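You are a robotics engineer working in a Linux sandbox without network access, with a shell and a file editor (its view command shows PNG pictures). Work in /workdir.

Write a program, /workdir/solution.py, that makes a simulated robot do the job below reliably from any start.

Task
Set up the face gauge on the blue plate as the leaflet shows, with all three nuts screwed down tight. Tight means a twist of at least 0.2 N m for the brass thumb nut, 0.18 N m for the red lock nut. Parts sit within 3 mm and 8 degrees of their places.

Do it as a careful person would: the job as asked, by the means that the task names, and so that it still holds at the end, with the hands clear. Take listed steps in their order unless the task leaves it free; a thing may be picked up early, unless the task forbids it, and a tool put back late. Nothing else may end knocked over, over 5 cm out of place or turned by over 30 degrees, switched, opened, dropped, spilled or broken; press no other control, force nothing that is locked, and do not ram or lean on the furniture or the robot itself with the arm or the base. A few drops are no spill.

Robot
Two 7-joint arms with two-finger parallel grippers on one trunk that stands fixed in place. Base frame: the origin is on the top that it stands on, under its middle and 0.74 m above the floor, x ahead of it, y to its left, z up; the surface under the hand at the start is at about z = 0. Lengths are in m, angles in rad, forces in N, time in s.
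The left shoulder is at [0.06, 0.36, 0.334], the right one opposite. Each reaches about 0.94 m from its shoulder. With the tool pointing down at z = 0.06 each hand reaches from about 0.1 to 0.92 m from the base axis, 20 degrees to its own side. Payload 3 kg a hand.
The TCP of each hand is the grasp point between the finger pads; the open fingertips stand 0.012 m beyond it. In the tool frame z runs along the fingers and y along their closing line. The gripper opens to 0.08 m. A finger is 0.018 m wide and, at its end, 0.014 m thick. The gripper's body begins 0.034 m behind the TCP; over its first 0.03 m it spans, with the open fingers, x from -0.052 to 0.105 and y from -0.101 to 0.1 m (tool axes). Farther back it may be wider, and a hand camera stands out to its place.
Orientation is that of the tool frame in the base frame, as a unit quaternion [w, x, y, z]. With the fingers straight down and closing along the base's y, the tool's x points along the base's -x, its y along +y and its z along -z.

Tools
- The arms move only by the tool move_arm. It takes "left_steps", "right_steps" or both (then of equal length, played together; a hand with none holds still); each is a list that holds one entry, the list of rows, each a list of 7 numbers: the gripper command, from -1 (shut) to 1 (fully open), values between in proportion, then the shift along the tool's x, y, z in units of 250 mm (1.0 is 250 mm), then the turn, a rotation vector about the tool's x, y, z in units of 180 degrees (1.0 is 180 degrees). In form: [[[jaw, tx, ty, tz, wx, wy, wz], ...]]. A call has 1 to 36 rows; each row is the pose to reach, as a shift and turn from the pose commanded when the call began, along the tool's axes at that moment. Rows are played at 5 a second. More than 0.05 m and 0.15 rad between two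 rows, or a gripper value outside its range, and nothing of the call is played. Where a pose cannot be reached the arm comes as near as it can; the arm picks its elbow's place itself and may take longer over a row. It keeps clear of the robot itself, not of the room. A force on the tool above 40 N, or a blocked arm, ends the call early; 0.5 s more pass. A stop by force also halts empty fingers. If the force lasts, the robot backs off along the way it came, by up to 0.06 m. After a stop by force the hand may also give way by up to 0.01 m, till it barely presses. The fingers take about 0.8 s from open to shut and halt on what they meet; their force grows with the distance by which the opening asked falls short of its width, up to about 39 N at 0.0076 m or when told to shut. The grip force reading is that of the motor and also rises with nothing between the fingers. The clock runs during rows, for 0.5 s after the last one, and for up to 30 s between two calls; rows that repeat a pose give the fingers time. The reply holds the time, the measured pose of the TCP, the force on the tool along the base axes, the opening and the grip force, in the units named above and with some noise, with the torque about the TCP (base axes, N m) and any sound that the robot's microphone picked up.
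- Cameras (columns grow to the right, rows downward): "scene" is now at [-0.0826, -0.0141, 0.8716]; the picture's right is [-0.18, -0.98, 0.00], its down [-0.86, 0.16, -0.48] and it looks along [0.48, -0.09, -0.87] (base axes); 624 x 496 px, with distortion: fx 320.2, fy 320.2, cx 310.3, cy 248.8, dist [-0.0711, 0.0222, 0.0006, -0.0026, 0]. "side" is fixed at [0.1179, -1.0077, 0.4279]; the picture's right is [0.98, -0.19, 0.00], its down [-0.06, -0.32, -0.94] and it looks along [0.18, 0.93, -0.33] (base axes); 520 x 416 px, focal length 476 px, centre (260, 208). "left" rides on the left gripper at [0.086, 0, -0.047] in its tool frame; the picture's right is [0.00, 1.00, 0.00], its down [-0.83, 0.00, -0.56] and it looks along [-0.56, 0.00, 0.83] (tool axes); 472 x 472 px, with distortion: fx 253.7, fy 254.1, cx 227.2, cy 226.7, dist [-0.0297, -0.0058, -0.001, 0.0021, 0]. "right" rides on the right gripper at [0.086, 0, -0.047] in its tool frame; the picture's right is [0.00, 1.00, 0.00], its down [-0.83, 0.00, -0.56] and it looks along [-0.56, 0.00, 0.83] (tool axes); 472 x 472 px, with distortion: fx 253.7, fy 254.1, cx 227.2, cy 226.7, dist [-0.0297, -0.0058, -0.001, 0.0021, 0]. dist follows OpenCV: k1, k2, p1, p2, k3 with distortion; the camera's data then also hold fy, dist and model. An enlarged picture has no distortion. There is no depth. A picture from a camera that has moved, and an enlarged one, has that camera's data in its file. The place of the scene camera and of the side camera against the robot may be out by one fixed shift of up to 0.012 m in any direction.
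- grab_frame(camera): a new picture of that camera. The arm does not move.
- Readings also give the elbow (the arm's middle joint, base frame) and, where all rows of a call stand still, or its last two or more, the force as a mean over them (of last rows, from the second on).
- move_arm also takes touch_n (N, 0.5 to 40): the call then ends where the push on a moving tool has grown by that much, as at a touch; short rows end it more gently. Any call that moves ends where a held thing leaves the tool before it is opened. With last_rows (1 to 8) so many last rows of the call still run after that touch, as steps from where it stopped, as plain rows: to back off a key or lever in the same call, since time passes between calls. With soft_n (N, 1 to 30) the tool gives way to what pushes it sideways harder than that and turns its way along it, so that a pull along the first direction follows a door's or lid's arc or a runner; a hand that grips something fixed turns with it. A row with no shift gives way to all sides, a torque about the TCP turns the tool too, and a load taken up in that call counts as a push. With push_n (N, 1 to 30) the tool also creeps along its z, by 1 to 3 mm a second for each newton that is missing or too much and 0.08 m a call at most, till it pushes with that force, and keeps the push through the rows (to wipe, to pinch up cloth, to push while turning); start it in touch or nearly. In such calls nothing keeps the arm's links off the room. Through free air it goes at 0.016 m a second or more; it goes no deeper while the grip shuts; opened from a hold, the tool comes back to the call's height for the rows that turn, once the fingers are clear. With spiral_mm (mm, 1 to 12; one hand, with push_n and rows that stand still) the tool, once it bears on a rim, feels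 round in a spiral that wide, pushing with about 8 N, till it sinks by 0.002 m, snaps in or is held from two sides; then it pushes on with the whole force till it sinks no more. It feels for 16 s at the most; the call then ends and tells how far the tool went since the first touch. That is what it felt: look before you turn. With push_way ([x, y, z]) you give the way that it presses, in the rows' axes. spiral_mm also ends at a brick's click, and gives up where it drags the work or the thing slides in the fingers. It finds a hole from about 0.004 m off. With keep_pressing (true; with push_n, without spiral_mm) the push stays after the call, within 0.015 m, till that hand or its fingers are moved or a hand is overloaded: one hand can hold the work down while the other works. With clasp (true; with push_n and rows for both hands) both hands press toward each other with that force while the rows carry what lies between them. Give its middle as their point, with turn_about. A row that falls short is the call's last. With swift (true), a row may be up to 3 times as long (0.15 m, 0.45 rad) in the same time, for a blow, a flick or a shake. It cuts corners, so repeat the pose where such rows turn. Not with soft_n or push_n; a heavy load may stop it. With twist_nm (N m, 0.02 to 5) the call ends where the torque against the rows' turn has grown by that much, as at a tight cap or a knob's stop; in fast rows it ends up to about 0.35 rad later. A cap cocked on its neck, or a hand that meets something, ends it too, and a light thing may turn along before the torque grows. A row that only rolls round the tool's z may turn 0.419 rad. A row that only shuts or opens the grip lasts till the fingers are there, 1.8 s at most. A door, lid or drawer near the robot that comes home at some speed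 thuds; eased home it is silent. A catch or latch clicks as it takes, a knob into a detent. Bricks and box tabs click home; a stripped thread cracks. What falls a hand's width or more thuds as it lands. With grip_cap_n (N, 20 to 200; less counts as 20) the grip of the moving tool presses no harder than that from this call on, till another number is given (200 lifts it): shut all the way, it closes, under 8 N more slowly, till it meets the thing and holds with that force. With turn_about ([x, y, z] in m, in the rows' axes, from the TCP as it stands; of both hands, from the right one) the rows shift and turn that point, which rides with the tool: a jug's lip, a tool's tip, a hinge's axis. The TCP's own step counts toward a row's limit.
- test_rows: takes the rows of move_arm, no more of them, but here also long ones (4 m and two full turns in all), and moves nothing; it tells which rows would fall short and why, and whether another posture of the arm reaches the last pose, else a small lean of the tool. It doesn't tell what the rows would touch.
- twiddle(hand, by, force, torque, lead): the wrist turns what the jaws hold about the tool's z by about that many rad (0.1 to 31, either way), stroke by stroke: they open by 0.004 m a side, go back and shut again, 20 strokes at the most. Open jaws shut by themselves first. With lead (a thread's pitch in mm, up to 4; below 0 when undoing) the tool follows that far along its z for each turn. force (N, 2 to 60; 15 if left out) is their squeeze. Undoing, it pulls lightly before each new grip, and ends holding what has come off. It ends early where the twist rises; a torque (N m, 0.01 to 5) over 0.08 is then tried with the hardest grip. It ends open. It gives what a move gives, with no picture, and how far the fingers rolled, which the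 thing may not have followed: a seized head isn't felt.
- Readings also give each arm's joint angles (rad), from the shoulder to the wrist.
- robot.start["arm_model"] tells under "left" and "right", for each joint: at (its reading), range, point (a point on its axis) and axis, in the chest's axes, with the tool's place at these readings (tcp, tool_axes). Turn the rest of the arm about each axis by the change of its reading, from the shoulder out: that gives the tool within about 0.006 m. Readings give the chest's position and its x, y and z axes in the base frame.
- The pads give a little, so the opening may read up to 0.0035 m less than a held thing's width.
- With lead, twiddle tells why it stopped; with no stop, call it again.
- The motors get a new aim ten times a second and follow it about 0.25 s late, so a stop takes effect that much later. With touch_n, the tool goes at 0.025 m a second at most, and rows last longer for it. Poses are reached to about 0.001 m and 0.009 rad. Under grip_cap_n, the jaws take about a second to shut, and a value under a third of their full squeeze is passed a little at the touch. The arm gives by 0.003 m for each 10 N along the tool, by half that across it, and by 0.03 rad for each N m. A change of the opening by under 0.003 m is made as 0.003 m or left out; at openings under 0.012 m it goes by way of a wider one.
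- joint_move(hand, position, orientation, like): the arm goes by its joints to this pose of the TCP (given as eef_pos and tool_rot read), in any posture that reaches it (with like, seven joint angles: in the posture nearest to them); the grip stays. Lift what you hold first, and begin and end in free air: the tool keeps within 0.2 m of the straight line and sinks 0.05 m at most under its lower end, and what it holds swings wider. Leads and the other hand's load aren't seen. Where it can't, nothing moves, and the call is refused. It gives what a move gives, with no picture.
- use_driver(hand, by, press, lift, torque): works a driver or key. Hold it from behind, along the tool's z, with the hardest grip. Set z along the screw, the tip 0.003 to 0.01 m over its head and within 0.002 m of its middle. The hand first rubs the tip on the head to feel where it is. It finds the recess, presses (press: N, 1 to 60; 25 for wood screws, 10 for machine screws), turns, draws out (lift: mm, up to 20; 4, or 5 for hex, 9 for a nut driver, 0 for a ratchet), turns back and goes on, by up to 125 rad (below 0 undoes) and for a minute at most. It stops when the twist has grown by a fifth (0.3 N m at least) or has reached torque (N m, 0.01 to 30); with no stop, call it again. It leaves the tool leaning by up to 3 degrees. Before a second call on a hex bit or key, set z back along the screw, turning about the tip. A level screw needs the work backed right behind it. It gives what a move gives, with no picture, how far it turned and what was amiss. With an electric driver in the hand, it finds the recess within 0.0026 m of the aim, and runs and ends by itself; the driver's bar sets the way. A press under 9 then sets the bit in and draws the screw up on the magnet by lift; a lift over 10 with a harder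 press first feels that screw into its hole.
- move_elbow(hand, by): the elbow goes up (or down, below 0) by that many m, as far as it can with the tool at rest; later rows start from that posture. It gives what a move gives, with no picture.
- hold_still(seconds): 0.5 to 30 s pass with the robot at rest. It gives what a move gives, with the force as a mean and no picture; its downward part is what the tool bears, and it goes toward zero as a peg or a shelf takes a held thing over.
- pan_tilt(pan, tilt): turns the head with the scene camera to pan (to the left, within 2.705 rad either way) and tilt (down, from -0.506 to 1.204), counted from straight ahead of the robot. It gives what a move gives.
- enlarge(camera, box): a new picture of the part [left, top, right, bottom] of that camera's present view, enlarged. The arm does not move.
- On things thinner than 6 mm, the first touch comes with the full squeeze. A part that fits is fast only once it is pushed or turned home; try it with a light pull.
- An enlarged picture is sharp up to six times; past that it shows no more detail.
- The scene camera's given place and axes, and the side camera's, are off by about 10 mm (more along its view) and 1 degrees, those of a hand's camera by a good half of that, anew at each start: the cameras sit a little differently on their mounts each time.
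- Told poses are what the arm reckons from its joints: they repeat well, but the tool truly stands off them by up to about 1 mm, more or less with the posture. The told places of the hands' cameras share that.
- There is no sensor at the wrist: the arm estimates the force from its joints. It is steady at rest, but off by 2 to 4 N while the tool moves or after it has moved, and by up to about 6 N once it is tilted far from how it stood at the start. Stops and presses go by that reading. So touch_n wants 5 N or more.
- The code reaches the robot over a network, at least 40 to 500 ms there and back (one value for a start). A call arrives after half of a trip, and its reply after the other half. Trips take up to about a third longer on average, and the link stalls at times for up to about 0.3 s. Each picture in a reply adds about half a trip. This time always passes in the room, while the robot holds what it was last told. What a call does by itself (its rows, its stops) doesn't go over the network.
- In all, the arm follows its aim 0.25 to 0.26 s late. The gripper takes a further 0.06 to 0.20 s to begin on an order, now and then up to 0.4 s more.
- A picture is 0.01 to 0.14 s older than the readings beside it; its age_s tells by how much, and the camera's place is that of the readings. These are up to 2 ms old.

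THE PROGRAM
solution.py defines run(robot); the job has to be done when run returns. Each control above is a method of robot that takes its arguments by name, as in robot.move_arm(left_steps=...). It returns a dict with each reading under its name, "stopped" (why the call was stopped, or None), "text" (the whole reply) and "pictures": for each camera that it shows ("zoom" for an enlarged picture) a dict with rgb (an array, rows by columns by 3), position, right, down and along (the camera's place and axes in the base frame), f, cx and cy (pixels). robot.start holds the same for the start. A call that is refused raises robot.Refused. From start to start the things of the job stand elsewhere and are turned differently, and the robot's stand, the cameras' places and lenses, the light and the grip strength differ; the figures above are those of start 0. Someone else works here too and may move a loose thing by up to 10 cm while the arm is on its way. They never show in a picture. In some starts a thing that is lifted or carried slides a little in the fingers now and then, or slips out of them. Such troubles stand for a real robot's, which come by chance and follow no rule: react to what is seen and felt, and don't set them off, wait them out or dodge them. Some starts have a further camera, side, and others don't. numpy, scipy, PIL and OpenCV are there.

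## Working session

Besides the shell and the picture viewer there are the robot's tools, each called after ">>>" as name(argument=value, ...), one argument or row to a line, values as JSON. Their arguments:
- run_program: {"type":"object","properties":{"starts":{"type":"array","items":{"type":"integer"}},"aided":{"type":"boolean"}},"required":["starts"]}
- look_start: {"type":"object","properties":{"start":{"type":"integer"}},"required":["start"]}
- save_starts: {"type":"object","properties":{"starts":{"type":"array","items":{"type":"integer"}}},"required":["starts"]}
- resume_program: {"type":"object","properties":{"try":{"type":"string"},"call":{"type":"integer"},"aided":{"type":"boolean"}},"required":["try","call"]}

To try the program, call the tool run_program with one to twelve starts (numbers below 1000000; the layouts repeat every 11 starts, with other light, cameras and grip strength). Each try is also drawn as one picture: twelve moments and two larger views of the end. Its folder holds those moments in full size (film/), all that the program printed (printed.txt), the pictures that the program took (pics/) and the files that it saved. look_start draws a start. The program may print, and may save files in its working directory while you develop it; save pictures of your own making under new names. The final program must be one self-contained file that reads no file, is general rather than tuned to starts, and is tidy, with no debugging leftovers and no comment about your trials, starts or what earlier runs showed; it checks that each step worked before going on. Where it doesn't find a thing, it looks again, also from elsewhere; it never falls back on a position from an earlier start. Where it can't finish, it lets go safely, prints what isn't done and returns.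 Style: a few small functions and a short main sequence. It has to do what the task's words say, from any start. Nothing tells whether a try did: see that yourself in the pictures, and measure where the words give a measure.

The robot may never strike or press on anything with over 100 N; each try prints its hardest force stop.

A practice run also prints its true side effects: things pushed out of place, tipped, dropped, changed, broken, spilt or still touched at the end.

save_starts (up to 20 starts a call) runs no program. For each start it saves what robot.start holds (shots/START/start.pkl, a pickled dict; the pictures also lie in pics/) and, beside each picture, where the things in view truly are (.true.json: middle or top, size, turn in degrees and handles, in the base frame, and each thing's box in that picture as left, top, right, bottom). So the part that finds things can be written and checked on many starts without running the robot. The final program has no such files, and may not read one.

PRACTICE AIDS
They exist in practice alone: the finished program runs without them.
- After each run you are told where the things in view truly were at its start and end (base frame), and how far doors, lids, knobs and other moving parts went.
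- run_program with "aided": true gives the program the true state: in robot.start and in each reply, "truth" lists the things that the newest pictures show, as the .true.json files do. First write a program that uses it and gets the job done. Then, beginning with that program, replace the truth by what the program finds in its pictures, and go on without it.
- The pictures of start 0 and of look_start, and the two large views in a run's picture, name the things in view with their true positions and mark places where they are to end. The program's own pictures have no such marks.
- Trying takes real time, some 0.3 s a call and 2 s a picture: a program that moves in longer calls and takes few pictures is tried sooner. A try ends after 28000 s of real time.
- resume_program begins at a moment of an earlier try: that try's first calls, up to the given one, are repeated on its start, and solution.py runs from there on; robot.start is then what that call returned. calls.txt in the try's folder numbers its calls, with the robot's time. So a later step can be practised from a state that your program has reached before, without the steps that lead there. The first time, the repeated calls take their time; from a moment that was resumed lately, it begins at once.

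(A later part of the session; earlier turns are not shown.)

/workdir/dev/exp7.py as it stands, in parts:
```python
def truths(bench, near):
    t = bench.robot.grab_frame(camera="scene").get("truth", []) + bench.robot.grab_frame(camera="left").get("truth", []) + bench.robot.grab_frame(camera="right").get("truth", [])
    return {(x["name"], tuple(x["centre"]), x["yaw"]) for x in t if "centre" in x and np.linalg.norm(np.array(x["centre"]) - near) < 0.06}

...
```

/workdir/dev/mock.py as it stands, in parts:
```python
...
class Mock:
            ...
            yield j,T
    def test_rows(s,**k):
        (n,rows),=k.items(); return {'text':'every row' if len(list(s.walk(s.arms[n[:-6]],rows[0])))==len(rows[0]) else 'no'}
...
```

>>> run_program(
  starts=[5005,5006,5007,5008,5009,5010,5011,5012,5013,5014,5015],
  aided=false,
)

```text
start 5005: the program ran to its end; ended at 1585 s after 626 calls; force stops 0; side effects: none; picture: runs/034_start5005/film.png
truly, at the start (base frame, m): rest button middle [0.146, 0.073, 0.012], turned 83.0 degrees; rest button middle [0.204, -0.111, 0.012], turned -16.0 degrees; rest button middle [0.353, 0.063, 0.006], turned 91.0 degrees; centring pilot middle [0.308, 0.01, 0.019], turned 44.0 degrees; green-banded ring middle [0.447, -0.401, 0.008], turned -4.0 degrees; riser sleeve middle [0.29, -0.276, 0.014], turned -121.0 degrees; strap clamp middle [0.138, -0.066, 0.006], turned -81.0 degrees; riser sleeve middle [0.382, -0.468, 0.014], turned -30.0 degrees; strap clamp middle [0.474, -0.173, 0.006], turned -56.0 degrees; square column middle [0.307, 0.102, 0.056], turned -91.0 degrees; dial gauge middle [0.462, -0.019, 0.015], turned -128.0 degrees; brass thumb nut middle [0.321, -0.401, 0.008], turned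 93.0 degrees; brass thumb nut middle [0.175, -0.157, 0.008], turned 173.0 degrees; red lock nut middle [0.416, -0.318, 0.008], turned -51.0 degrees; leaflet middle [0.628, -0.205, 0.133], turned -90.0 degrees; dial stand middle [0.425, 0.09, 0.025], turned -90.0 degrees
truly, at the end (base frame, m): rest button middle [0.285, -0.093, 0.022], turned -127.0 degrees; rest button middle [0.315, -0.11, 0.022], turned 11.0 degrees; rest button middle [0.285, -0.127, 0.022], turned -26.0 degrees; centring pilot middle [0.295, -0.11, 0.032], turned -30.0 degrees; green-banded ring middle [0.295, -0.11, 0.042], turned 56.0 degrees; riser sleeve middle [0.295, -0.06, 0.036], turned -77.0 degrees; strap clamp middle [0.295, -0.061, 0.055], turned 89.0 degrees; riser sleeve middle [0.295, -0.16, 0.036], turned 44.0 degrees; strap clamp middle [0.295, -0.158, 0.055], turned -92.0 degrees; square column middle [0.372, -0.11, 0.056], turned -91.0 degrees; dial gauge middle [0.345, -0.109, 0.096], turned -91.0 degrees; brass thumb nut middle [0.295, -0.16, 0.068], turned -3.0 degrees; brass thumb nut middle [0.295, -0.06, 0.068], turned -118.0 degrees; red lock nut middle [0.371, -0.11, 0.102], turned -64.0 degrees
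button: the other hand cannot come to the part
sleeve: the fingers did not close on the sleeve
The face gauge is set up and its three nuts are tight.

start 5006: the program ran to its end; ended at 1343 s after 568 calls; force stops 0; side effects: none; picture: runs/034_start5006/film.png
truly, at the start (base frame, m): rest button middle [0.135, 0.172, 0.012], turned 163.0 degrees; rest button middle [0.457, 0.045, 0.012], turned -16.0 degrees; rest button middle [0.412, 0.122, 0.012], turned -98.0 degrees; centring pilot middle [0.426, 0.324, 0.025], turned -140.0 degrees; green-banded ring middle [0.132, -0.081, 0.008], turned 12.0 degrees; riser sleeve middle [0.398, -0.341, 0.014], turned -44.0 degrees; strap clamp middle [0.116, 0.083, 0.006], turned 141.0 degrees; riser sleeve middle [0.212, -0.268, 0.014], turned 145.0 degrees; strap clamp middle [0.373, -0.239, 0.006], turned 159.0 degrees; square column middle [0.269, 0.181, 0.056], turned -88.0 degrees; dial gauge middle [0.449, -0.063, 0.015], turned 174.0 degrees; brass thumb nut middle [0.2, -0.056, 0.008], turned 37.0 degrees; brass thumb nut middle [0.366, -0.419, 0.008], turned 122.0 degrees; red lock nut middle [0.191, -0.199, 0.008], turned -117.0 degrees; leaflet middle [0.628, -0.076, 0.133], turned -91.0 degrees; dial stand middle [0.425, 0.19, 0.025], turned -90.0 degrees
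truly, at the end (base frame, m): rest button middle [0.285, -0.027, 0.022], turned 177.0 degrees; rest button middle [0.314, -0.01, 0.022], turned -91.0 degrees; rest button middle [0.285, 0.007, 0.022], turned -158.0 degrees; centring pilot middle [0.295, -0.01, 0.032], turned -155.0 degrees; green-banded ring middle [0.295, -0.01, 0.042], turned 41.0 degrees; riser sleeve middle [0.295, -0.06, 0.036], turned -45.0 degrees; strap clamp middle [0.296, -0.059, 0.055], turned -91.0 degrees; riser sleeve middle [0.295, 0.04, 0.036], turned 161.0 degrees; strap clamp middle [0.295, 0.038, 0.055], turned 91.0 degrees; square column middle [0.372, -0.01, 0.056], turned -92.0 degrees; dial gauge middle [0.345, -0.009, 0.096], turned -92.0 degrees; brass thumb nut middle [0.295, 0.04, 0.068], turned 4.0 degrees; brass thumb nut middle [0.295, -0.06, 0.068], turned 163.0 degrees; red lock nut middle [0.372, -0.01, 0.101], turned 100.0 degrees
The face gauge is set up and its three nuts are tight.

start 5007: the program ran to its end; ended at 1561 s after 578 calls; force stops 0; side effects: none; picture: runs/034_start5007/film.png
truly, at the start (base frame, m): rest button middle [0.441, 0.183, 0.012], turned 104.0 degrees; rest button middle [0.16, 0.258, 0.012], turned 139.0 degrees; centring pilot middle [0.393, 0.405, 0.025], turned 50.0 degrees; green-banded ring middle [0.275, -0.127, 0.008], turned -81.0 degrees; riser sleeve middle [0.14, 0.12, 0.014], turned -130.0 degrees; strap clamp middle [0.347, -0.255, 0.006], turned 36.0 degrees; riser sleeve middle [0.059, -0.189, 0.014], turned 32.0 degrees; strap clamp middle [0.457, 0.017, 0.006], turned 89.0 degrees; square column middle [0.332, 0.301, 0.056], turned -90.0 degrees; dial gauge middle [0.192, 0.296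, 0.015], turned 90.0 degrees; brass thumb nut middle [0.211, 0.099, 0.008], turned 23.0 degrees; brass thumb nut middle [0.143, 0.062, 0.008], turned -138.0 degrees; red lock nut middle [0.178, -0.04, 0.008], turned -156.0 degrees; leaflet middle [0.616, 0.118, 0.133], turned -87.0 degrees; dial stand middle [0.425, 0.29, 0.025], turned -90.0 degrees; pin rack middle [0.306, 0.316, 0.011], turned -90.0 degrees
truly, at the end (base frame, m): rest button middle [0.285, 0.107, 0.022], turned -76.0 degrees; rest button middle [0.285, 0.073, 0.022], turned -109.0 degrees; centring pilot middle [0.295, 0.09, 0.032], turned -25.0 degrees; green-banded ring middle [0.295, 0.09, 0.042], turned -65.0 degrees; riser sleeve middle [0.295, 0.14, 0.036], turned -159.0 degrees; strap clamp middle [0.295, 0.14, 0.055], turned 89.0 degrees; riser sleeve middle [0.295, 0.04, 0.036], turned 45.0 degrees; strap clamp middle [0.295, 0.041, 0.055], turned -91.0 degrees; square column middle [0.372, 0.09, 0.056], turned -91.0 degrees; dial gauge middle [0.345, 0.091, 0.096], turned -92.0 degrees; brass thumb nut middle [0.295, 0.14, 0.068], turned 57.0 degrees; brass thumb nut middle [0.295, 0.04, 0.068], turned -173.0 degrees; red lock nut middle [0.371, 0.09, 0.102], turned -148.0 degrees
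clamp: the clamp is not in the fingers
brass nut: the brass nut is not in the fingers
column: the column did not go into its seat
The face gauge is set up and its three nuts are tight.

start 5008: the program ran to its end; ended at 2128 s after 721 calls; force stops 0; side effects: none; picture: runs/034_start5008/film.png
truly, at the start (base frame, m): rest button middle [0.128, 0.251, 0.012], turned -125.0 degrees; rest button middle [0.175, 0.032, 0.006], turned 90.0 degrees; rest button middle [0.398, -0.041, 0.012], turned -115.0 degrees; centring pilot middle [0.147, 0.086, 0.012], turned 90.0 degrees; green-banded ring middle [0.181, -0.348, 0.008], turned -165.0 degrees; riser sleeve middle [0.118, 0.12, 0.014], turned 168.0 degrees; strap clamp middle [0.231, -0.138, 0.006], turned 116.0 degrees; riser sleeve middle [0.14, -0.061, 0.014], turned 137.0 degrees; strap clamp middle [0.106, 0.021, 0.006], turned 146.0 degrees; square column middle [0.259, 0.277, 0.056], turned -84.0 degrees; dial gauge middle [0.344, 0.018, 0.042], turned 131.0 degrees; brass thumb nut middle [0.343, -0.113, 0.008], turned -173.0 degrees; brass thumb nut middle [0.194, -0.221, 0.008], turned 96.0 degrees; red lock nut middle [0.068, -0.187, 0.008], turned -3.0 degrees; leaflet middle [0.556, -0.109, 0.133], turned -97.0 degrees; dial stand middle [0.375, 0.24, 0.025], turned -90.0 degrees
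truly, at the end (base frame, m): rest button middle [0.235, 0.023, 0.022], turned 150.0 degrees; rest button middle [0.235, 0.057, 0.022], turned -108.0 degrees; rest button middle [0.264, 0.04, 0.022], turned -143.0 degrees; centring pilot middle [0.245, 0.04, 0.032], turned -141.0 degrees; green-banded ring middle [0.245, 0.04, 0.042], turned 89.0 degrees; riser sleeve middle [0.245, 0.09, 0.036], turned 126.0 degrees; strap clamp middle [0.245, -0.008, 0.055], turned -91.0 degrees; riser sleeve middle [0.245, -0.01, 0.036], turned -160.0 degrees; strap clamp middle [0.244, 0.09, 0.055], turned 89.0 degrees; square column middle [0.322, 0.04, 0.056], turned -92.0 degrees; dial gauge middle [0.295, 0.041, 0.096], turned -91.0 degrees; brass thumb nut middle [0.245, 0.09, 0.068], turned 163.0 degrees; brass thumb nut middle [0.245, -0.01, 0.068], turned 120.0 degrees; red lock nut middle [0.322, 0.04, 0.101], turned -2.0 degrees
The face gauge is set up and its three nuts are tight.

start 5009: the program ran to its end; ended at 1571 s after 595 calls; force stops 0; side effects: none; picture: runs/034_start5009/film.png
truly, at the start (base frame, m): rest button middle [0.2, 0.225, 0.012], turned -22.0 degrees; rest button middle [0.34, 0.109, 0.006], turned 180.0 degrees; rest button middle [0.224, -0.027, 0.012], turned 124.0 degrees; centring pilot middle [0.464, 0.08, 0.025], turned 108.0 degrees; green-banded ring middle [0.291, -0.201, 0.008], turned 55.0 degrees; riser sleeve middle [0.184, -0.266, 0.014], turned 94.0 degrees; strap clamp middle [0.383, -0.187, 0.006], turned -71.0 degrees; riser sleeve middle [0.266, -0.114, 0.014], turned 135.0 degrees; strap clamp middle [0.227, -0.319, 0.006], turned 92.0 degrees; square column middle [0.331, 0.202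, 0.056], turned -92.0 degrees; dial gauge middle [0.469, -0.098, 0.015], turned 162.0 degrees; brass thumb nut middle [0.17, -0.024, 0.008], turned -26.0 degrees; brass thumb nut middle [0.073, -0.143, 0.008], turned 78.0 degrees; red lock nut middle [0.186, -0.087, 0.008], turned 54.0 degrees; leaflet middle [0.62, -0.124, 0.133], turned -89.0 degrees; dial stand middle [0.425, 0.19, 0.025], turned -90.0 degrees
truly, at the end (base frame, m): rest button middle [0.285, 0.007, 0.022], turned 99.0 degrees; rest button middle [0.285, -0.027, 0.022], turned 86.0 degrees; rest button middle [0.315, -0.01, 0.022], turned 4.0 degrees; centring pilot middle [0.295, -0.01, 0.032], turned 92.0 degrees; green-banded ring middle [0.295, -0.01, 0.042], turned 65.0 degrees; riser sleeve middle [0.295, -0.06, 0.036], turned 151.0 degrees; strap clamp middle [0.296, 0.039, 0.055], turned 90.0 degrees; riser sleeve middle [0.295, 0.04, 0.036], turned 150.0 degrees; strap clamp middle [0.296, -0.059, 0.055], turned -91.0 degrees; square column middle [0.372, -0.01, 0.056], turned -92.0 degrees; dial gauge middle [0.345, -0.009, 0.096], turned -92.0 degrees; brass thumb nut middle [0.295, 0.04, 0.068], turned -14.0 degrees; brass thumb nut middle [0.295, -0.06, 0.068], turned 134.0 degrees; red lock nut middle [0.372, -0.01, 0.101], turned 91.0 degrees
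button: the other hand cannot come to the part
The face gauge is set up and its three nuts are tight.

start 5010: the program ran to its end; ended at 1524 s after 576 calls; force stops 0; side effects: none; picture: runs/034_start5010/film.png
truly, at the start (base frame, m): rest button middle [0.214, 0.1, 0.012], turned -4.0 degrees; rest button middle [0.346, 0.297, 0.012], turned 121.0 degrees; rest button middle [0.477, 0.212, 0.012], turned 95.0 degrees; centring pilot middle [0.089, 0.002, 0.025], turned 29.0 degrees; green-banded ring middle [0.434, -0.452, 0.008], turned 149.0 degrees; riser sleeve middle [0.425, -0.118, 0.014], turned -43.0 degrees; strap clamp middle [0.154, -0.019, 0.006], turned -12.0 degrees; riser sleeve middle [0.201, -0.167, 0.014], turned 101.0 degrees; strap clamp middle [0.298, -0.317, 0.006], turned -19.0 degrees; square column middle [0.319, 0.166, 0.056], turned -89.0 degrees; dial gauge middle [0.441, -0.036, 0.031], turned 84.0 degrees; brass thumb nut middle [0.351, -0.24, 0.008], turned -90.0 degrees; brass thumb nut middle [0.275, -0.407, 0.008], turned 63.0 degrees; red lock nut middle [0.085, -0.227, 0.008], turned 119.0 degrees; leaflet middle [0.609, -0.117, 0.133], turned -91.0 degrees; dial stand middle [0.425, 0.14, 0.025], turned -90.0 degrees
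truly, at the end (base frame, m): rest button middle [0.314, -0.06, 0.022], turned -92.0 degrees; rest button middle [0.285, -0.077, 0.022], turned 120.0 degrees; rest button middle [0.285, -0.043, 0.022], turned 51.0 degrees; centring pilot middle [0.295, -0.06, 0.032], turned -16.0 degrees; green-banded ring middle [0.295, -0.06, 0.042], turned -149.0 degrees; riser sleeve middle [0.295, -0.01, 0.036], turned -15.0 degrees; strap clamp middle [0.295, -0.011, 0.055], turned 89.0 degrees; riser sleeve middle [0.295, -0.11, 0.036], turned 115.0 degrees; strap clamp middle [0.295, -0.109, 0.055], turned -91.0 degrees; square column middle [0.372, -0.06, 0.056], turned -91.0 degrees; dial gauge middle [0.345, -0.059, 0.096], turned -92.0 degrees; brass thumb nut middle [0.295, -0.01, 0.068], turned 85.0 degrees; brass thumb nut middle [0.295, -0.11, 0.068], turned -93.0 degrees; red lock nut middle [0.371, -0.06, 0.102], turned 159.0 degrees
The face gauge is set up and its three nuts are tight.

start 5011: the program ran to its end; ended at 1540 s after 585 calls; force stops 0; side effects: none; picture: runs/034_start5011/film.png
truly, at the start (base frame, m): rest button middle [0.429, 0.164, 0.012], turned 51.0 degrees; rest button middle [0.534, 0.27, 0.012], turned -166.0 degrees; rest button middle [0.337, 0.193, 0.012], turned 161.0 degrees; centring pilot middle [0.399, 0.388, 0.025], turned 131.0 degrees; green-banded ring middle [0.143, 0.154, 0.008], turned -141.0 degrees; riser sleeve middle [0.236, -0.045, 0.014], turned -118.0 degrees; strap clamp middle [0.175, -0.257, 0.006], turned -43.0 degrees; riser sleeve middle [0.435, -0.237, 0.014], turned 150.0 degrees; strap clamp middle [0.356, -0.225, 0.006], turned 124.0 degrees; square column middle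 [0.277, 0.286, 0.056], turned -86.0 degrees; dial gauge middle [0.352, -0.021, 0.042], turned 44.0 degrees; brass thumb nut middle [0.167, 0.018, 0.008], turned 53.0 degrees; brass thumb nut middle [0.267, -0.094, 0.008], turned 164.0 degrees; red lock nut middle [0.088, -0.071, 0.008], turned -132.0 degrees; leaflet middle [0.595, -0.062, 0.133], turned -87.0 degrees; dial stand middle [0.425, 0.29, 0.025], turned -90.0 degrees
truly, at the end (base frame, m): rest button middle [0.285, 0.107, 0.022], turned -99.0 degrees; rest button middle [0.285, 0.073, 0.022], turned 88.0 degrees; rest button middle [0.315, 0.09, 0.022], turned -46.0 degrees; centring pilot middle [0.295, 0.09, 0.032], turned 101.0 degrees; green-banded ring middle [0.295, 0.09, 0.042], turned -175.0 degrees; riser sleeve middle [0.295, 0.14, 0.036], turned -118.0 degrees; strap clamp middle [0.295, 0.04, 0.055], turned -91.0 degrees; riser sleeve middle [0.295, 0.04, 0.036], turned -168.0 degrees; strap clamp middle [0.295, 0.139, 0.055], turned 90.0 degrees; square column middle [0.372, 0.09, 0.056], turned -92.0 degrees; dial gauge middle [0.345, 0.09, 0.096], turned -91.0 degrees; brass thumb nut middle [0.295, 0.14, 0.068], turned 34.0 degrees; brass thumb nut middle [0.295, 0.04, 0.068], turned 128.0 degrees; red lock nut middle [0.372, 0.09, 0.101], turned 47.0 degrees
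The face gauge is set up and its three nuts are tight.

start 5012: the program ran to its end; ended at 1969 s after 769 calls; force stops 1, the hardest at 40 N; side effects: none; picture: runs/034_start5012/film.png
truly, at the start (base frame, m): rest button middle [0.119, 0.032, 0.012], turned 35.0 degrees; rest button middle [0.377, 0.331, 0.012], turned -175.0 degrees; rest button middle [0.446, 0.054, 0.012], turned 112.0 degrees; centring pilot middle [0.079, 0.195, 0.025], turned 142.0 degrees; green-banded ring middle [-0.024, -0.18, 0.008], turned 2.0 degrees; riser sleeve middle [0.391, 0.037, 0.014], turned 166.0 degrees; strap clamp middle [0.251, -0.235, 0.006], turned -118.0 degrees; riser sleeve middle [0.302, -0.093, 0.014], turned 108.0 degrees; strap clamp middle [0.159, -0.164, 0.006], turned 119.0 degrees; square column middle [0.265, 0.255, 0.056], turned -90.0 degrees; dial gauge middle [0.345, 0.157, 0.015], turned 59.0 degrees; brass thumb nut middle [0.356, -0.119, 0.008], turned 31.0 degrees; brass thumb nut middle [0.309, -0.232, 0.008], turned -139.0 degrees; red lock nut middle [0.357, -0.172, 0.008], turned -57.0 degrees; leaflet middle [0.583, 0.01, 0.133], turned -90.0 degrees; dial stand middle [0.375, 0.24, 0.025], turned -90.0 degrees
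truly, at the end (base frame, m): rest button middle [0.235, 0.023, 0.022], turned 131.0 degrees; rest button middle [0.235, 0.057, 0.022], turned 5.0 degrees; rest button middle [0.265, 0.04, 0.022], turned 142.0 degrees; centring pilot middle [0.245, 0.04, 0.032], turned 111.0 degrees; green-banded ring middle [0.245, 0.04, 0.042], turned -163.0 degrees; riser sleeve middle [0.245, 0.09, 0.036], turned -179.0 degrees; strap clamp middle [0.244, -0.009, 0.055], turned -90.0 degrees; riser sleeve middle [0.245, -0.01, 0.036], turned 124.0 degrees; strap clamp middle [0.245, 0.09, 0.055], turned 90.0 degrees; square column middle [0.322, 0.04, 0.056], turned -91.0 degrees; dial gauge middle [0.295, 0.04, 0.096], turned -90.0 degrees; brass thumb nut middle [0.245, 0.09, 0.068], turned 41.0 degrees; brass thumb nut middle [0.245, -0.01, 0.068], turned -116.0 degrees; red lock nut middle [0.321, 0.04, 0.102], turned -48.0 degrees
button: the button is not in the fingers
button: the button is not where it was seen
button: the button is not where it was seen
button: the button is not where it was seen
ring: the right arm found no way
ring: the left arm found no way
The face gauge is set up and its three nuts are tight.

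start 5013: the program ran to its end; ended at 1663 s after 708 calls; force stops 0; side effects: none; picture: runs/034_start5013/film.png
truly, at the start (base frame, m): rest button middle [0.142, -0.058, 0.012], turned -39.0 degrees; rest button middle [0.164, 0.028, 0.012], turned -24.0 degrees; rest button middle [0.448, 0.073, 0.012], turned 107.0 degrees; centring pilot middle [0.407, 0.05, 0.025], turned 67.0 degrees; green-banded ring middle [0.457, -0.031, 0.008], turned -117.0 degrees; riser sleeve middle [0.181, -0.013, 0.014], turned -68.0 degrees; strap clamp middle [0.192, -0.13, 0.006], turned -27.0 degrees; riser sleeve middle [0.331, -0.207, 0.014], turned 22.0 degrees; strap clamp middle [0.245, -0.233, 0.006], turned -117.0 degrees; square column middle [0.315, 0.169, 0.056], turned -101.0 degrees; dial gauge middle [0.095, 0.05, 0.015], turned 77.0 degrees; brass thumb nut middle [0.356, -0.253, 0.008], turned -167.0 degrees; brass thumb nut middle [0.348, -0.337, 0.008], turned -149.0 degrees; red lock nut middle [0.419, -0.208, 0.008], turned -27.0 degrees; leaflet middle [0.625, -0.204, 0.133], turned -87.0 degrees; dial stand middle [0.425, 0.14, 0.025], turned -90.0 degrees
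truly, at the end (base frame, m): rest button middle [0.315, -0.06, 0.022], turned -26.0 degrees; rest button middle [0.285, -0.043, 0.022], turned -84.0 degrees; rest button middle [0.285, -0.077, 0.022], turned -28.0 degrees; centring pilot middle [0.295, -0.06, 0.032], turned 32.0 degrees; green-banded ring middle [0.295, -0.06, 0.042], turned -102.0 degrees; riser sleeve middle [0.295, -0.01, 0.036], turned -42.0 degrees; strap clamp middle [0.295, -0.011, 0.055], turned 89.0 degrees; riser sleeve middle [0.295, -0.11, 0.036], turned 20.0 degrees; strap clamp middle [0.296, -0.108, 0.055], turned -91.0 degrees; square column middle [0.372, -0.06, 0.056], turned -91.0 degrees; dial gauge middle [0.345, -0.059, 0.096], turned -91.0 degrees; brass thumb nut middle [0.295, -0.01, 0.068], turned 6.0 degrees; brass thumb nut middle [0.295, -0.11, 0.068], turned -172.0 degrees; red lock nut middle [0.371, -0.06, 0.102], turned -59.0 degrees
pilot: the other hand cannot come to the part
pilot: the other hand cannot come to the part
pilot: the other hand cannot come to the part
pilot: the other hand cannot come to the part
pilot: the other hand cannot come to the part
pilot: the other hand cannot come to the part
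dial: the right arm found no way
The face gauge is set up and its three nuts are tight.

start 5014: the program ran to its end; ended at 1348 s after 552 calls; force stops 0; side effects: none; picture: runs/034_start5014/film.png
truly, at the start (base frame, m): rest button middle [0.193, 0.096, 0.012], turned 134.0 degrees; rest button middle [0.072, 0.202, 0.012], turned -175.0 degrees; rest button middle [0.373, 0.006, 0.012], turned -28.0 degrees; centring pilot middle [0.123, 0.196, 0.025], turned -16.0 degrees; green-banded ring middle [0.22, -0.36, 0.008], turned 138.0 degrees; riser sleeve middle [0.393, -0.129, 0.014], turned 150.0 degrees; strap clamp middle [0.261, -0.135, 0.006], turned 128.0 degrees; riser sleeve middle [0.323, -0.255, 0.014], turned -164.0 degrees; strap clamp middle [0.121, 0.091, 0.006], turned -140.0 degrees; square column middle [0.277, 0.242, 0.056], turned -85.0 degrees; dial gauge middle [0.324, 0.4, 0.015], turned -11.0 degrees; brass thumb nut middle [0.189, -0.246, 0.008], turned 174.0 degrees; brass thumb nut middle [0.054, -0.201, 0.008], turned 171.0 degrees; red lock nut middle [0.417, -0.178, 0.008], turned 16.0 degrees; leaflet middle [0.554, -0.098, 0.133], turned -89.0 degrees; dial stand middle [0.375, 0.24, 0.025], turned -90.0 degrees
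truly, at the end (base frame, m): rest button middle [0.264, 0.04, 0.022], turned 71.0 degrees; rest button middle [0.235, 0.023, 0.022], turned -68.0 degrees; rest button middle [0.235, 0.057, 0.022], turned 121.0 degrees; centring pilot middle [0.245, 0.04, 0.032], turned -31.0 degrees; green-banded ring middle [0.245, 0.04, 0.042], turned 47.0 degrees; riser sleeve middle [0.245, 0.09, 0.036], turned 178.0 degrees; strap clamp middle [0.245, -0.01, 0.055], turned -90.0 degrees; riser sleeve middle [0.245, -0.01, 0.036], turned -157.0 degrees; strap clamp middle [0.245, 0.09, 0.055], turned 90.0 degrees; square column middle [0.322, 0.04, 0.056], turned -90.0 degrees; dial gauge middle [0.295, 0.04, 0.096], turned -90.0 degrees; brass thumb nut middle [0.245, 0.09, 0.068], turned -100.0 degrees; brass thumb nut middle [0.245, -0.01, 0.068], turned -178.0 degrees; red lock nut middle [0.321, 0.04, 0.102], turned -51.0 degrees
The face gauge is set up and its three nuts are tight.

start 5015: the program ran to its end; ended at 1361 s after 569 calls; force stops 0; side effects: none; picture: runs/034_start5015/film.png
truly, at the start (base frame, m): rest button middle [0.506, 0.297, 0.012], turned -49.0 degrees; rest button middle [0.162, 0.204, 0.012], turned 112.0 degrees; rest button middle [0.484, -0.012, 0.012], turned -146.0 degrees; centring pilot middle [0.221, -0.048, 0.025], turned 146.0 degrees; green-banded ring middle [0.279, -0.166, 0.008], turned -37.0 degrees; riser sleeve middle [0.163, -0.038, 0.014], turned -172.0 degrees; strap clamp middle [0.192, 0.073, 0.006], turned 98.0 degrees; riser sleeve middle [0.369, -0.315, 0.014], turned -35.0 degrees; strap clamp middle [0.464, -0.1, 0.006], turned -26.0 degrees; square column middle [0.322,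 0.22, 0.056], turned -83.0 degrees; dial gauge middle [0.328, -0.175, 0.015], turned 8.0 degrees; brass thumb nut middle [0.377, -0.457, 0.008], turned 137.0 degrees; brass thumb nut middle [0.078, -0.215, 0.008], turned -57.0 degrees; red lock nut middle [0.413, -0.196, 0.008], turned 17.0 degrees; leaflet middle [0.62, -0.082, 0.133], turned -91.0 degrees; dial stand middle [0.425, 0.19, 0.025], turned -90.0 degrees
truly, at the end (base frame, m): rest button middle [0.285, -0.027, 0.022], turned -157.0 degrees; rest button middle [0.285, 0.007, 0.022], turned -105.0 degrees; rest button middle [0.315, -0.01, 0.022], turned -104.0 degrees; centring pilot middle [0.295, -0.01, 0.032], turned 162.0 degrees; green-banded ring middle [0.295, -0.01, 0.042], turned -31.0 degrees; riser sleeve middle [0.295, 0.04, 0.036], turned 165.0 degrees; strap clamp middle [0.295, 0.04, 0.055], turned 90.0 degrees; riser sleeve middle [0.295, -0.06, 0.036], turned -29.0 degrees; strap clamp middle [0.295, -0.058, 0.055], turned -91.0 degrees; square column middle [0.372, -0.01, 0.056], turned -92.0 degrees; dial gauge middle [0.345, -0.009, 0.096], turned -91.0 degrees; brass thumb nut middle [0.295, 0.04, 0.068], turned 177.0 degrees; brass thumb nut middle [0.295, -0.06, 0.068], turned -54.0 degrees; red lock nut middle [0.372, -0.01, 0.101], turned 25.0 degrees
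The face gauge is set up and its three nuts are tight.
```

```bash
cd /workdir && cp solution.py dev/bak/solution_run034.py && cp -r src dev/bak/src_run034 && rm dev/bak/solution_run_next.py; ls runs/034_start5012; grep -n -i -E "force|stop" runs/034_start5012/calls.txt | head -20; head -5 runs/034_start5012/calls.txt; cat dev/pics.py dev/sheet.py
```

```text
calls.txt
film
film.png
pics
printed.txt
solution.py
1 1.2 s move_arm
2 2.6 s move_arm
3 3.7 s pan_tilt
4 6.5 s joint_move
5 9.4 s joint_move
# python dev/pics.py RUNDIR N N ... -> /tmp/s.png (pictures by the number in their file name)
import sys,glob,cv2,numpy as np
ims=[]
for n in sys.argv[2:]:
    f=glob.glob(f'{sys.argv[1]}/pics/{int(n):03d}_*.png')[0]; im=cv2.resize(cv2.imread(f),(472,472)); cv2.putText(im,n,(5,20),0,0.7,(0,255,255),2); ims.append(im)
while len(ims)%3 and len(ims)>3: ims.append(np.zeros_like(ims[0]))
cv2.imwrite('/tmp/s.png',np.vstack([np.hstack(ims[i:i+3]) for i in range(0,len(ims),3)]))
# python dev/sheet.py RUNDIR FIRST COUNT [SIZE] -> /tmp/s.png
import sys,glob,cv2,numpy as np
S=int(sys.argv[4]) if len(sys.argv)>4 else 200; n=1600//S; ims=[]
for f in sorted(glob.glob(f'{sys.argv[1]}/pics/*.png'),key=lambda f:int(f.split('/')[-1].split('_')[0]))[int(sys.argv[2]):][:int(sys.argv[3])]:
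    im=cv2.resize(cv2.imread(f),(S,S),interpolation=cv2.INTER_AREA); cv2.putText(im,f.split('/')[-1].split('_')[0],(3,16),0,0.55,(0,255,255),2); ims.append(im)
while len(ims)%n: ims.append(np.zeros_like(ims[0]))
cv2.imwrite(sys.argv[5] if len(sys.argv)>5 else '/tmp/s.png',np.vstack([np.hstack(ims[i:i+n]) for i in range(0,len(ims),n)]))
```

View /workdir/runs/034_start5012/film.png

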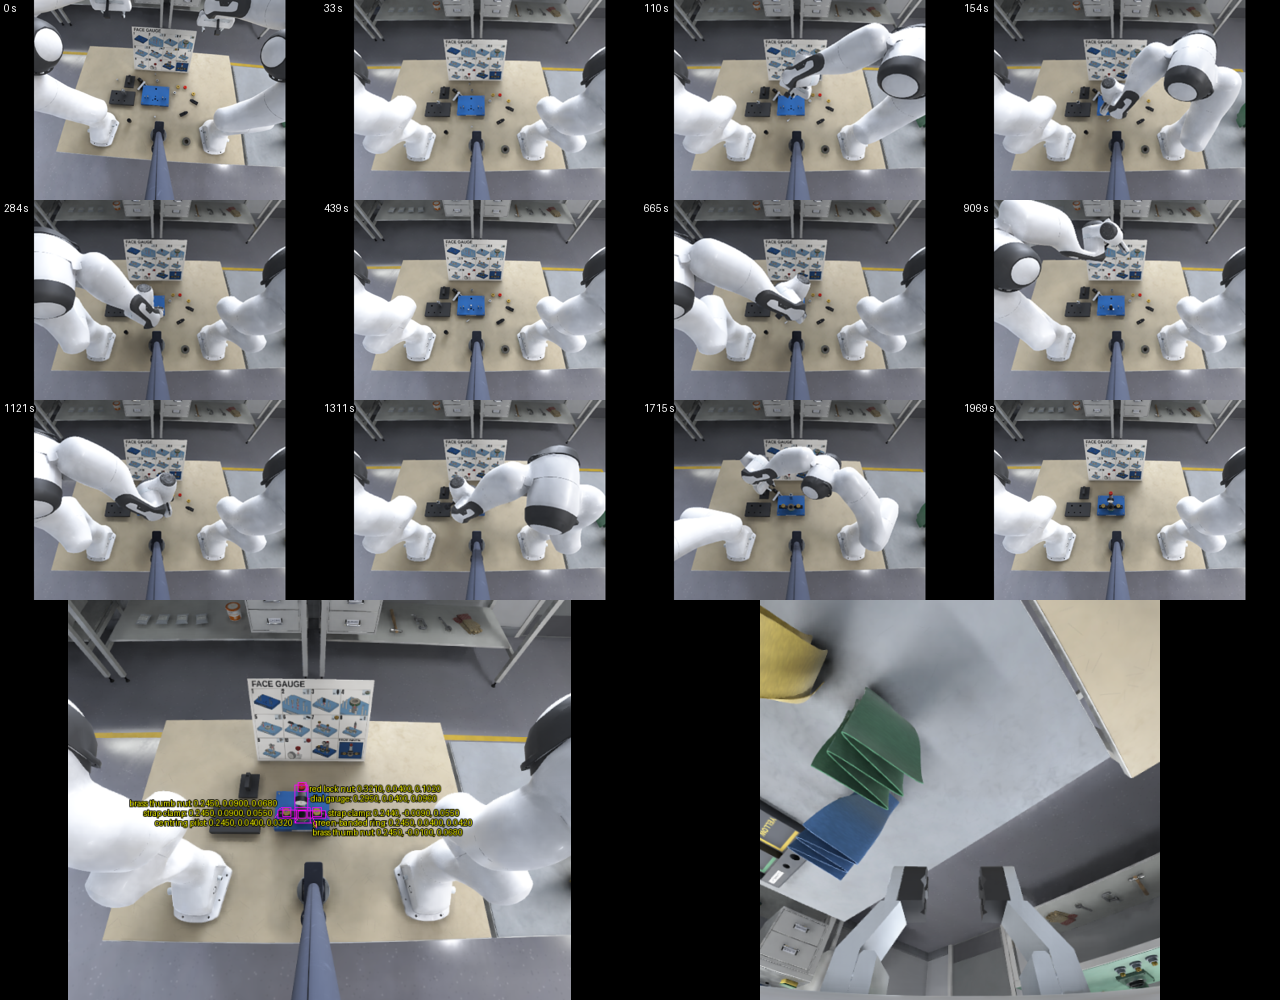

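```bash
cd /workdir && cat runs/034_start5012/printed.txt; ls runs/034_start5012/pics/*.png | wc -l; awk '{print $2,$4}' runs/034_start5012/calls.txt | head -330 | tr '\n' ';' | sed 's/move_arm/m/g; s/joint_move/J/g; s/grab_frame/g/g; s/enlarge/e/g; s/pan_tilt/P/g; s/test_rows/t/g'; python dev/sheet.py runs/034_start5012 20 64 200
```

```text
button: the button is not in the fingers
button: the button is not where it was seen
button: the button is not where it was seen
button: the button is not where it was seen
ring: the right arm found no way
ring: the left arm found no way
The face gauge is set up and its three nuts are tight.
131
1.2 m;2.6 m;3.7 P;6.5 J;9.4 J;9.5 g;9.6 e;9.8 e;10.0 e;10.1 e;10.3 e;10.4 e;15.3 J;17.4 J;18.5 hold_still;18.6 e;22.5 J;23.6 hold_still;23.7 e;26.8 J;27.8 hold_still;27.9 e;30.4 J;33.1 J;36.1 J;39.6 J;40.7 hold_still;40.8 e;42.7 J;43.8 hold_still;43.9 e;47.0 J;48.1 hold_still;48.2 e;79.2 J;80.7 m;81.8 hold_still;81.9 e;83.4 t;87.2 m;89.7 m;91.1 m;92.3 m;93.5 m;96.8 J;97.8 m;101.4 J;103.2 J;104.3 hold_still;104.4 e;105.6 hold_still;105.7 e;109.8 J;110.8 hold_still;110.9 e;112.1 hold_still;112.2 e;115.2 J;116.4 hold_still;116.5 e;122.6 J;124.0 m;125.1 hold_still;125.2 e;126.5 t;129.3 m;130.3 m;131.4 m;132.3 m;133.3 m;135.7 m;137.1 m;138.3 m;139.5 m;141.6 J;144.5 m;145.6 hold_still;145.7 e;146.9 hold_still;147.0 e;148.1 m;149.0 m;150.0 m;151.0 m;152.0 m;153.6 m;160.4 m;161.7 m;162.8 m;164.2 m;165.3 hold_still;165.4 e;166.6 hold_still;166.7 e;176.7 J;177.7 m;178.8 hold_still;178.8 e;180.2 t;183.1 m;184.1 m;185.1 m;186.1 m;187.1 m;189.5 m;190.7 m;191.9 m;193.3 m;197.1 J;200.1 J;202.9 m;204.0 hold_still;204.1 e;205.3 hold_still;205.4 e;206.5 m;207.4 m;208.4 m;209.4 m;210.4 m;212.5 m;213.7 m;214.9 m;216.1 m;217.2 hold_still;217.2 e;218.4 hold_still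;218.5 e;239.2 J;240.3 hold_still;240.3 e;268.1 J;270.4 J;273.3 J;276.4 J;277.4 hold_still;277.5 e;280.9 m;281.0 t;284.2 m;285.2 m;287.6 m;288.9 m;290.2 m;294.2 m;296.6 m;317.4 J;318.5 hold_still;318.6 e;321.9 J;323.0 hold_still;323.1 e;346.9 J;348.0 hold_still;348.1 e;372.4 J;374.5 J;377.9 J;379.6 J;380.7 hold_still;380.8 e;384.0 m;384.1 t;387.3 m;388.3 m;389.3 m;390.2 m;391.2 m;393.8 m;395.2 m;396.6 m;400.6 m;403.0 m;424.0 J;425.1 hold_still;425.2 e;430.4 J;431.5 hold_still;431.6 e;435.7 J;438.8 J;438.9 g;439.0 e;439.2 e;439.4 e;439.5 e;439.7 e;439.9 e;465.5 J;468.2 J;469.3 hold_still;469.4 e;496.9 J;499.8 J;503.7 J;506.1 J;507.1 hold_still;507.2 e;510.0 m;510.1 t;513.3 m;514.3 m;515.3 m;516.3 m;517.3 m;519.7 m;521.2 m;522.4 m;526.4 m;528.8 m;550.2 J;551.3 hold_still;551.4 e;556.3 J;557.4 hold_still;557.5 e;562.4 J;565.5 J;565.6 g;565.7 e;565.9 e;566.1 e;566.2 e;566.4 e;566.5 e;591.9 J;594.6 J;595.7 hold_still;595.8 e;622.7 J;623.8 hold_still;623.9 e;626.5 m;626.5 t;630.1 m;631.0 m;632.0 m;633.0 m;634.0 m;636.4 m;637.6 m;639.0 m;641.8 m;644.2 m;665.2 J;666.2 hold_still;666.3 e;696.3 J;698.4 J;700.9 J;703.8 J;705.3 m;706.4 hold_still;706.5 e;708.2 t;712.1 m;713.0 m;714.0 m;715.1 m;716.1 m;718.5 m;720.0 m;721.2 m;722.6 m;723.7 hold_still;723.8 e;725.7 J;727.0 J;728.2 m;729.2 m;730.2 m;731.2 m;732.2 m;734.2 m;735.4 m;736.6 m;738.0 m;742.3 J;743.5 m;744.6 hold_still;744.7 e;745.7 t;748.6 m;749.6 m;750.6 m;751.6 m;752.5 m;754.9 m;756.3 m;757.5 m;758.7 m;759.8 hold_still;759.9 e;768.1 J;770.0 J;771.1 hold_still;771.2 e;772.5 m;776.0 J;778.0 J;779.1 hold_still;779.1 e;779.3 t;782.1 m;783.1 m;784.1 m;785.0 m;786.0 m;788.6 m;789.8 m;791.0 m;792.2 m;793.4 m;796.9 J;802.8 J;805.7 m;806.8 hold_still;806.9 e;808.1 hold_still;808.2 e;809.2 m;810.2 m;811.2 m;812.2 m;813.2 m;815.3 m;816.5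 m;817.7 m;819.0 m;820.1 hold_still;
```

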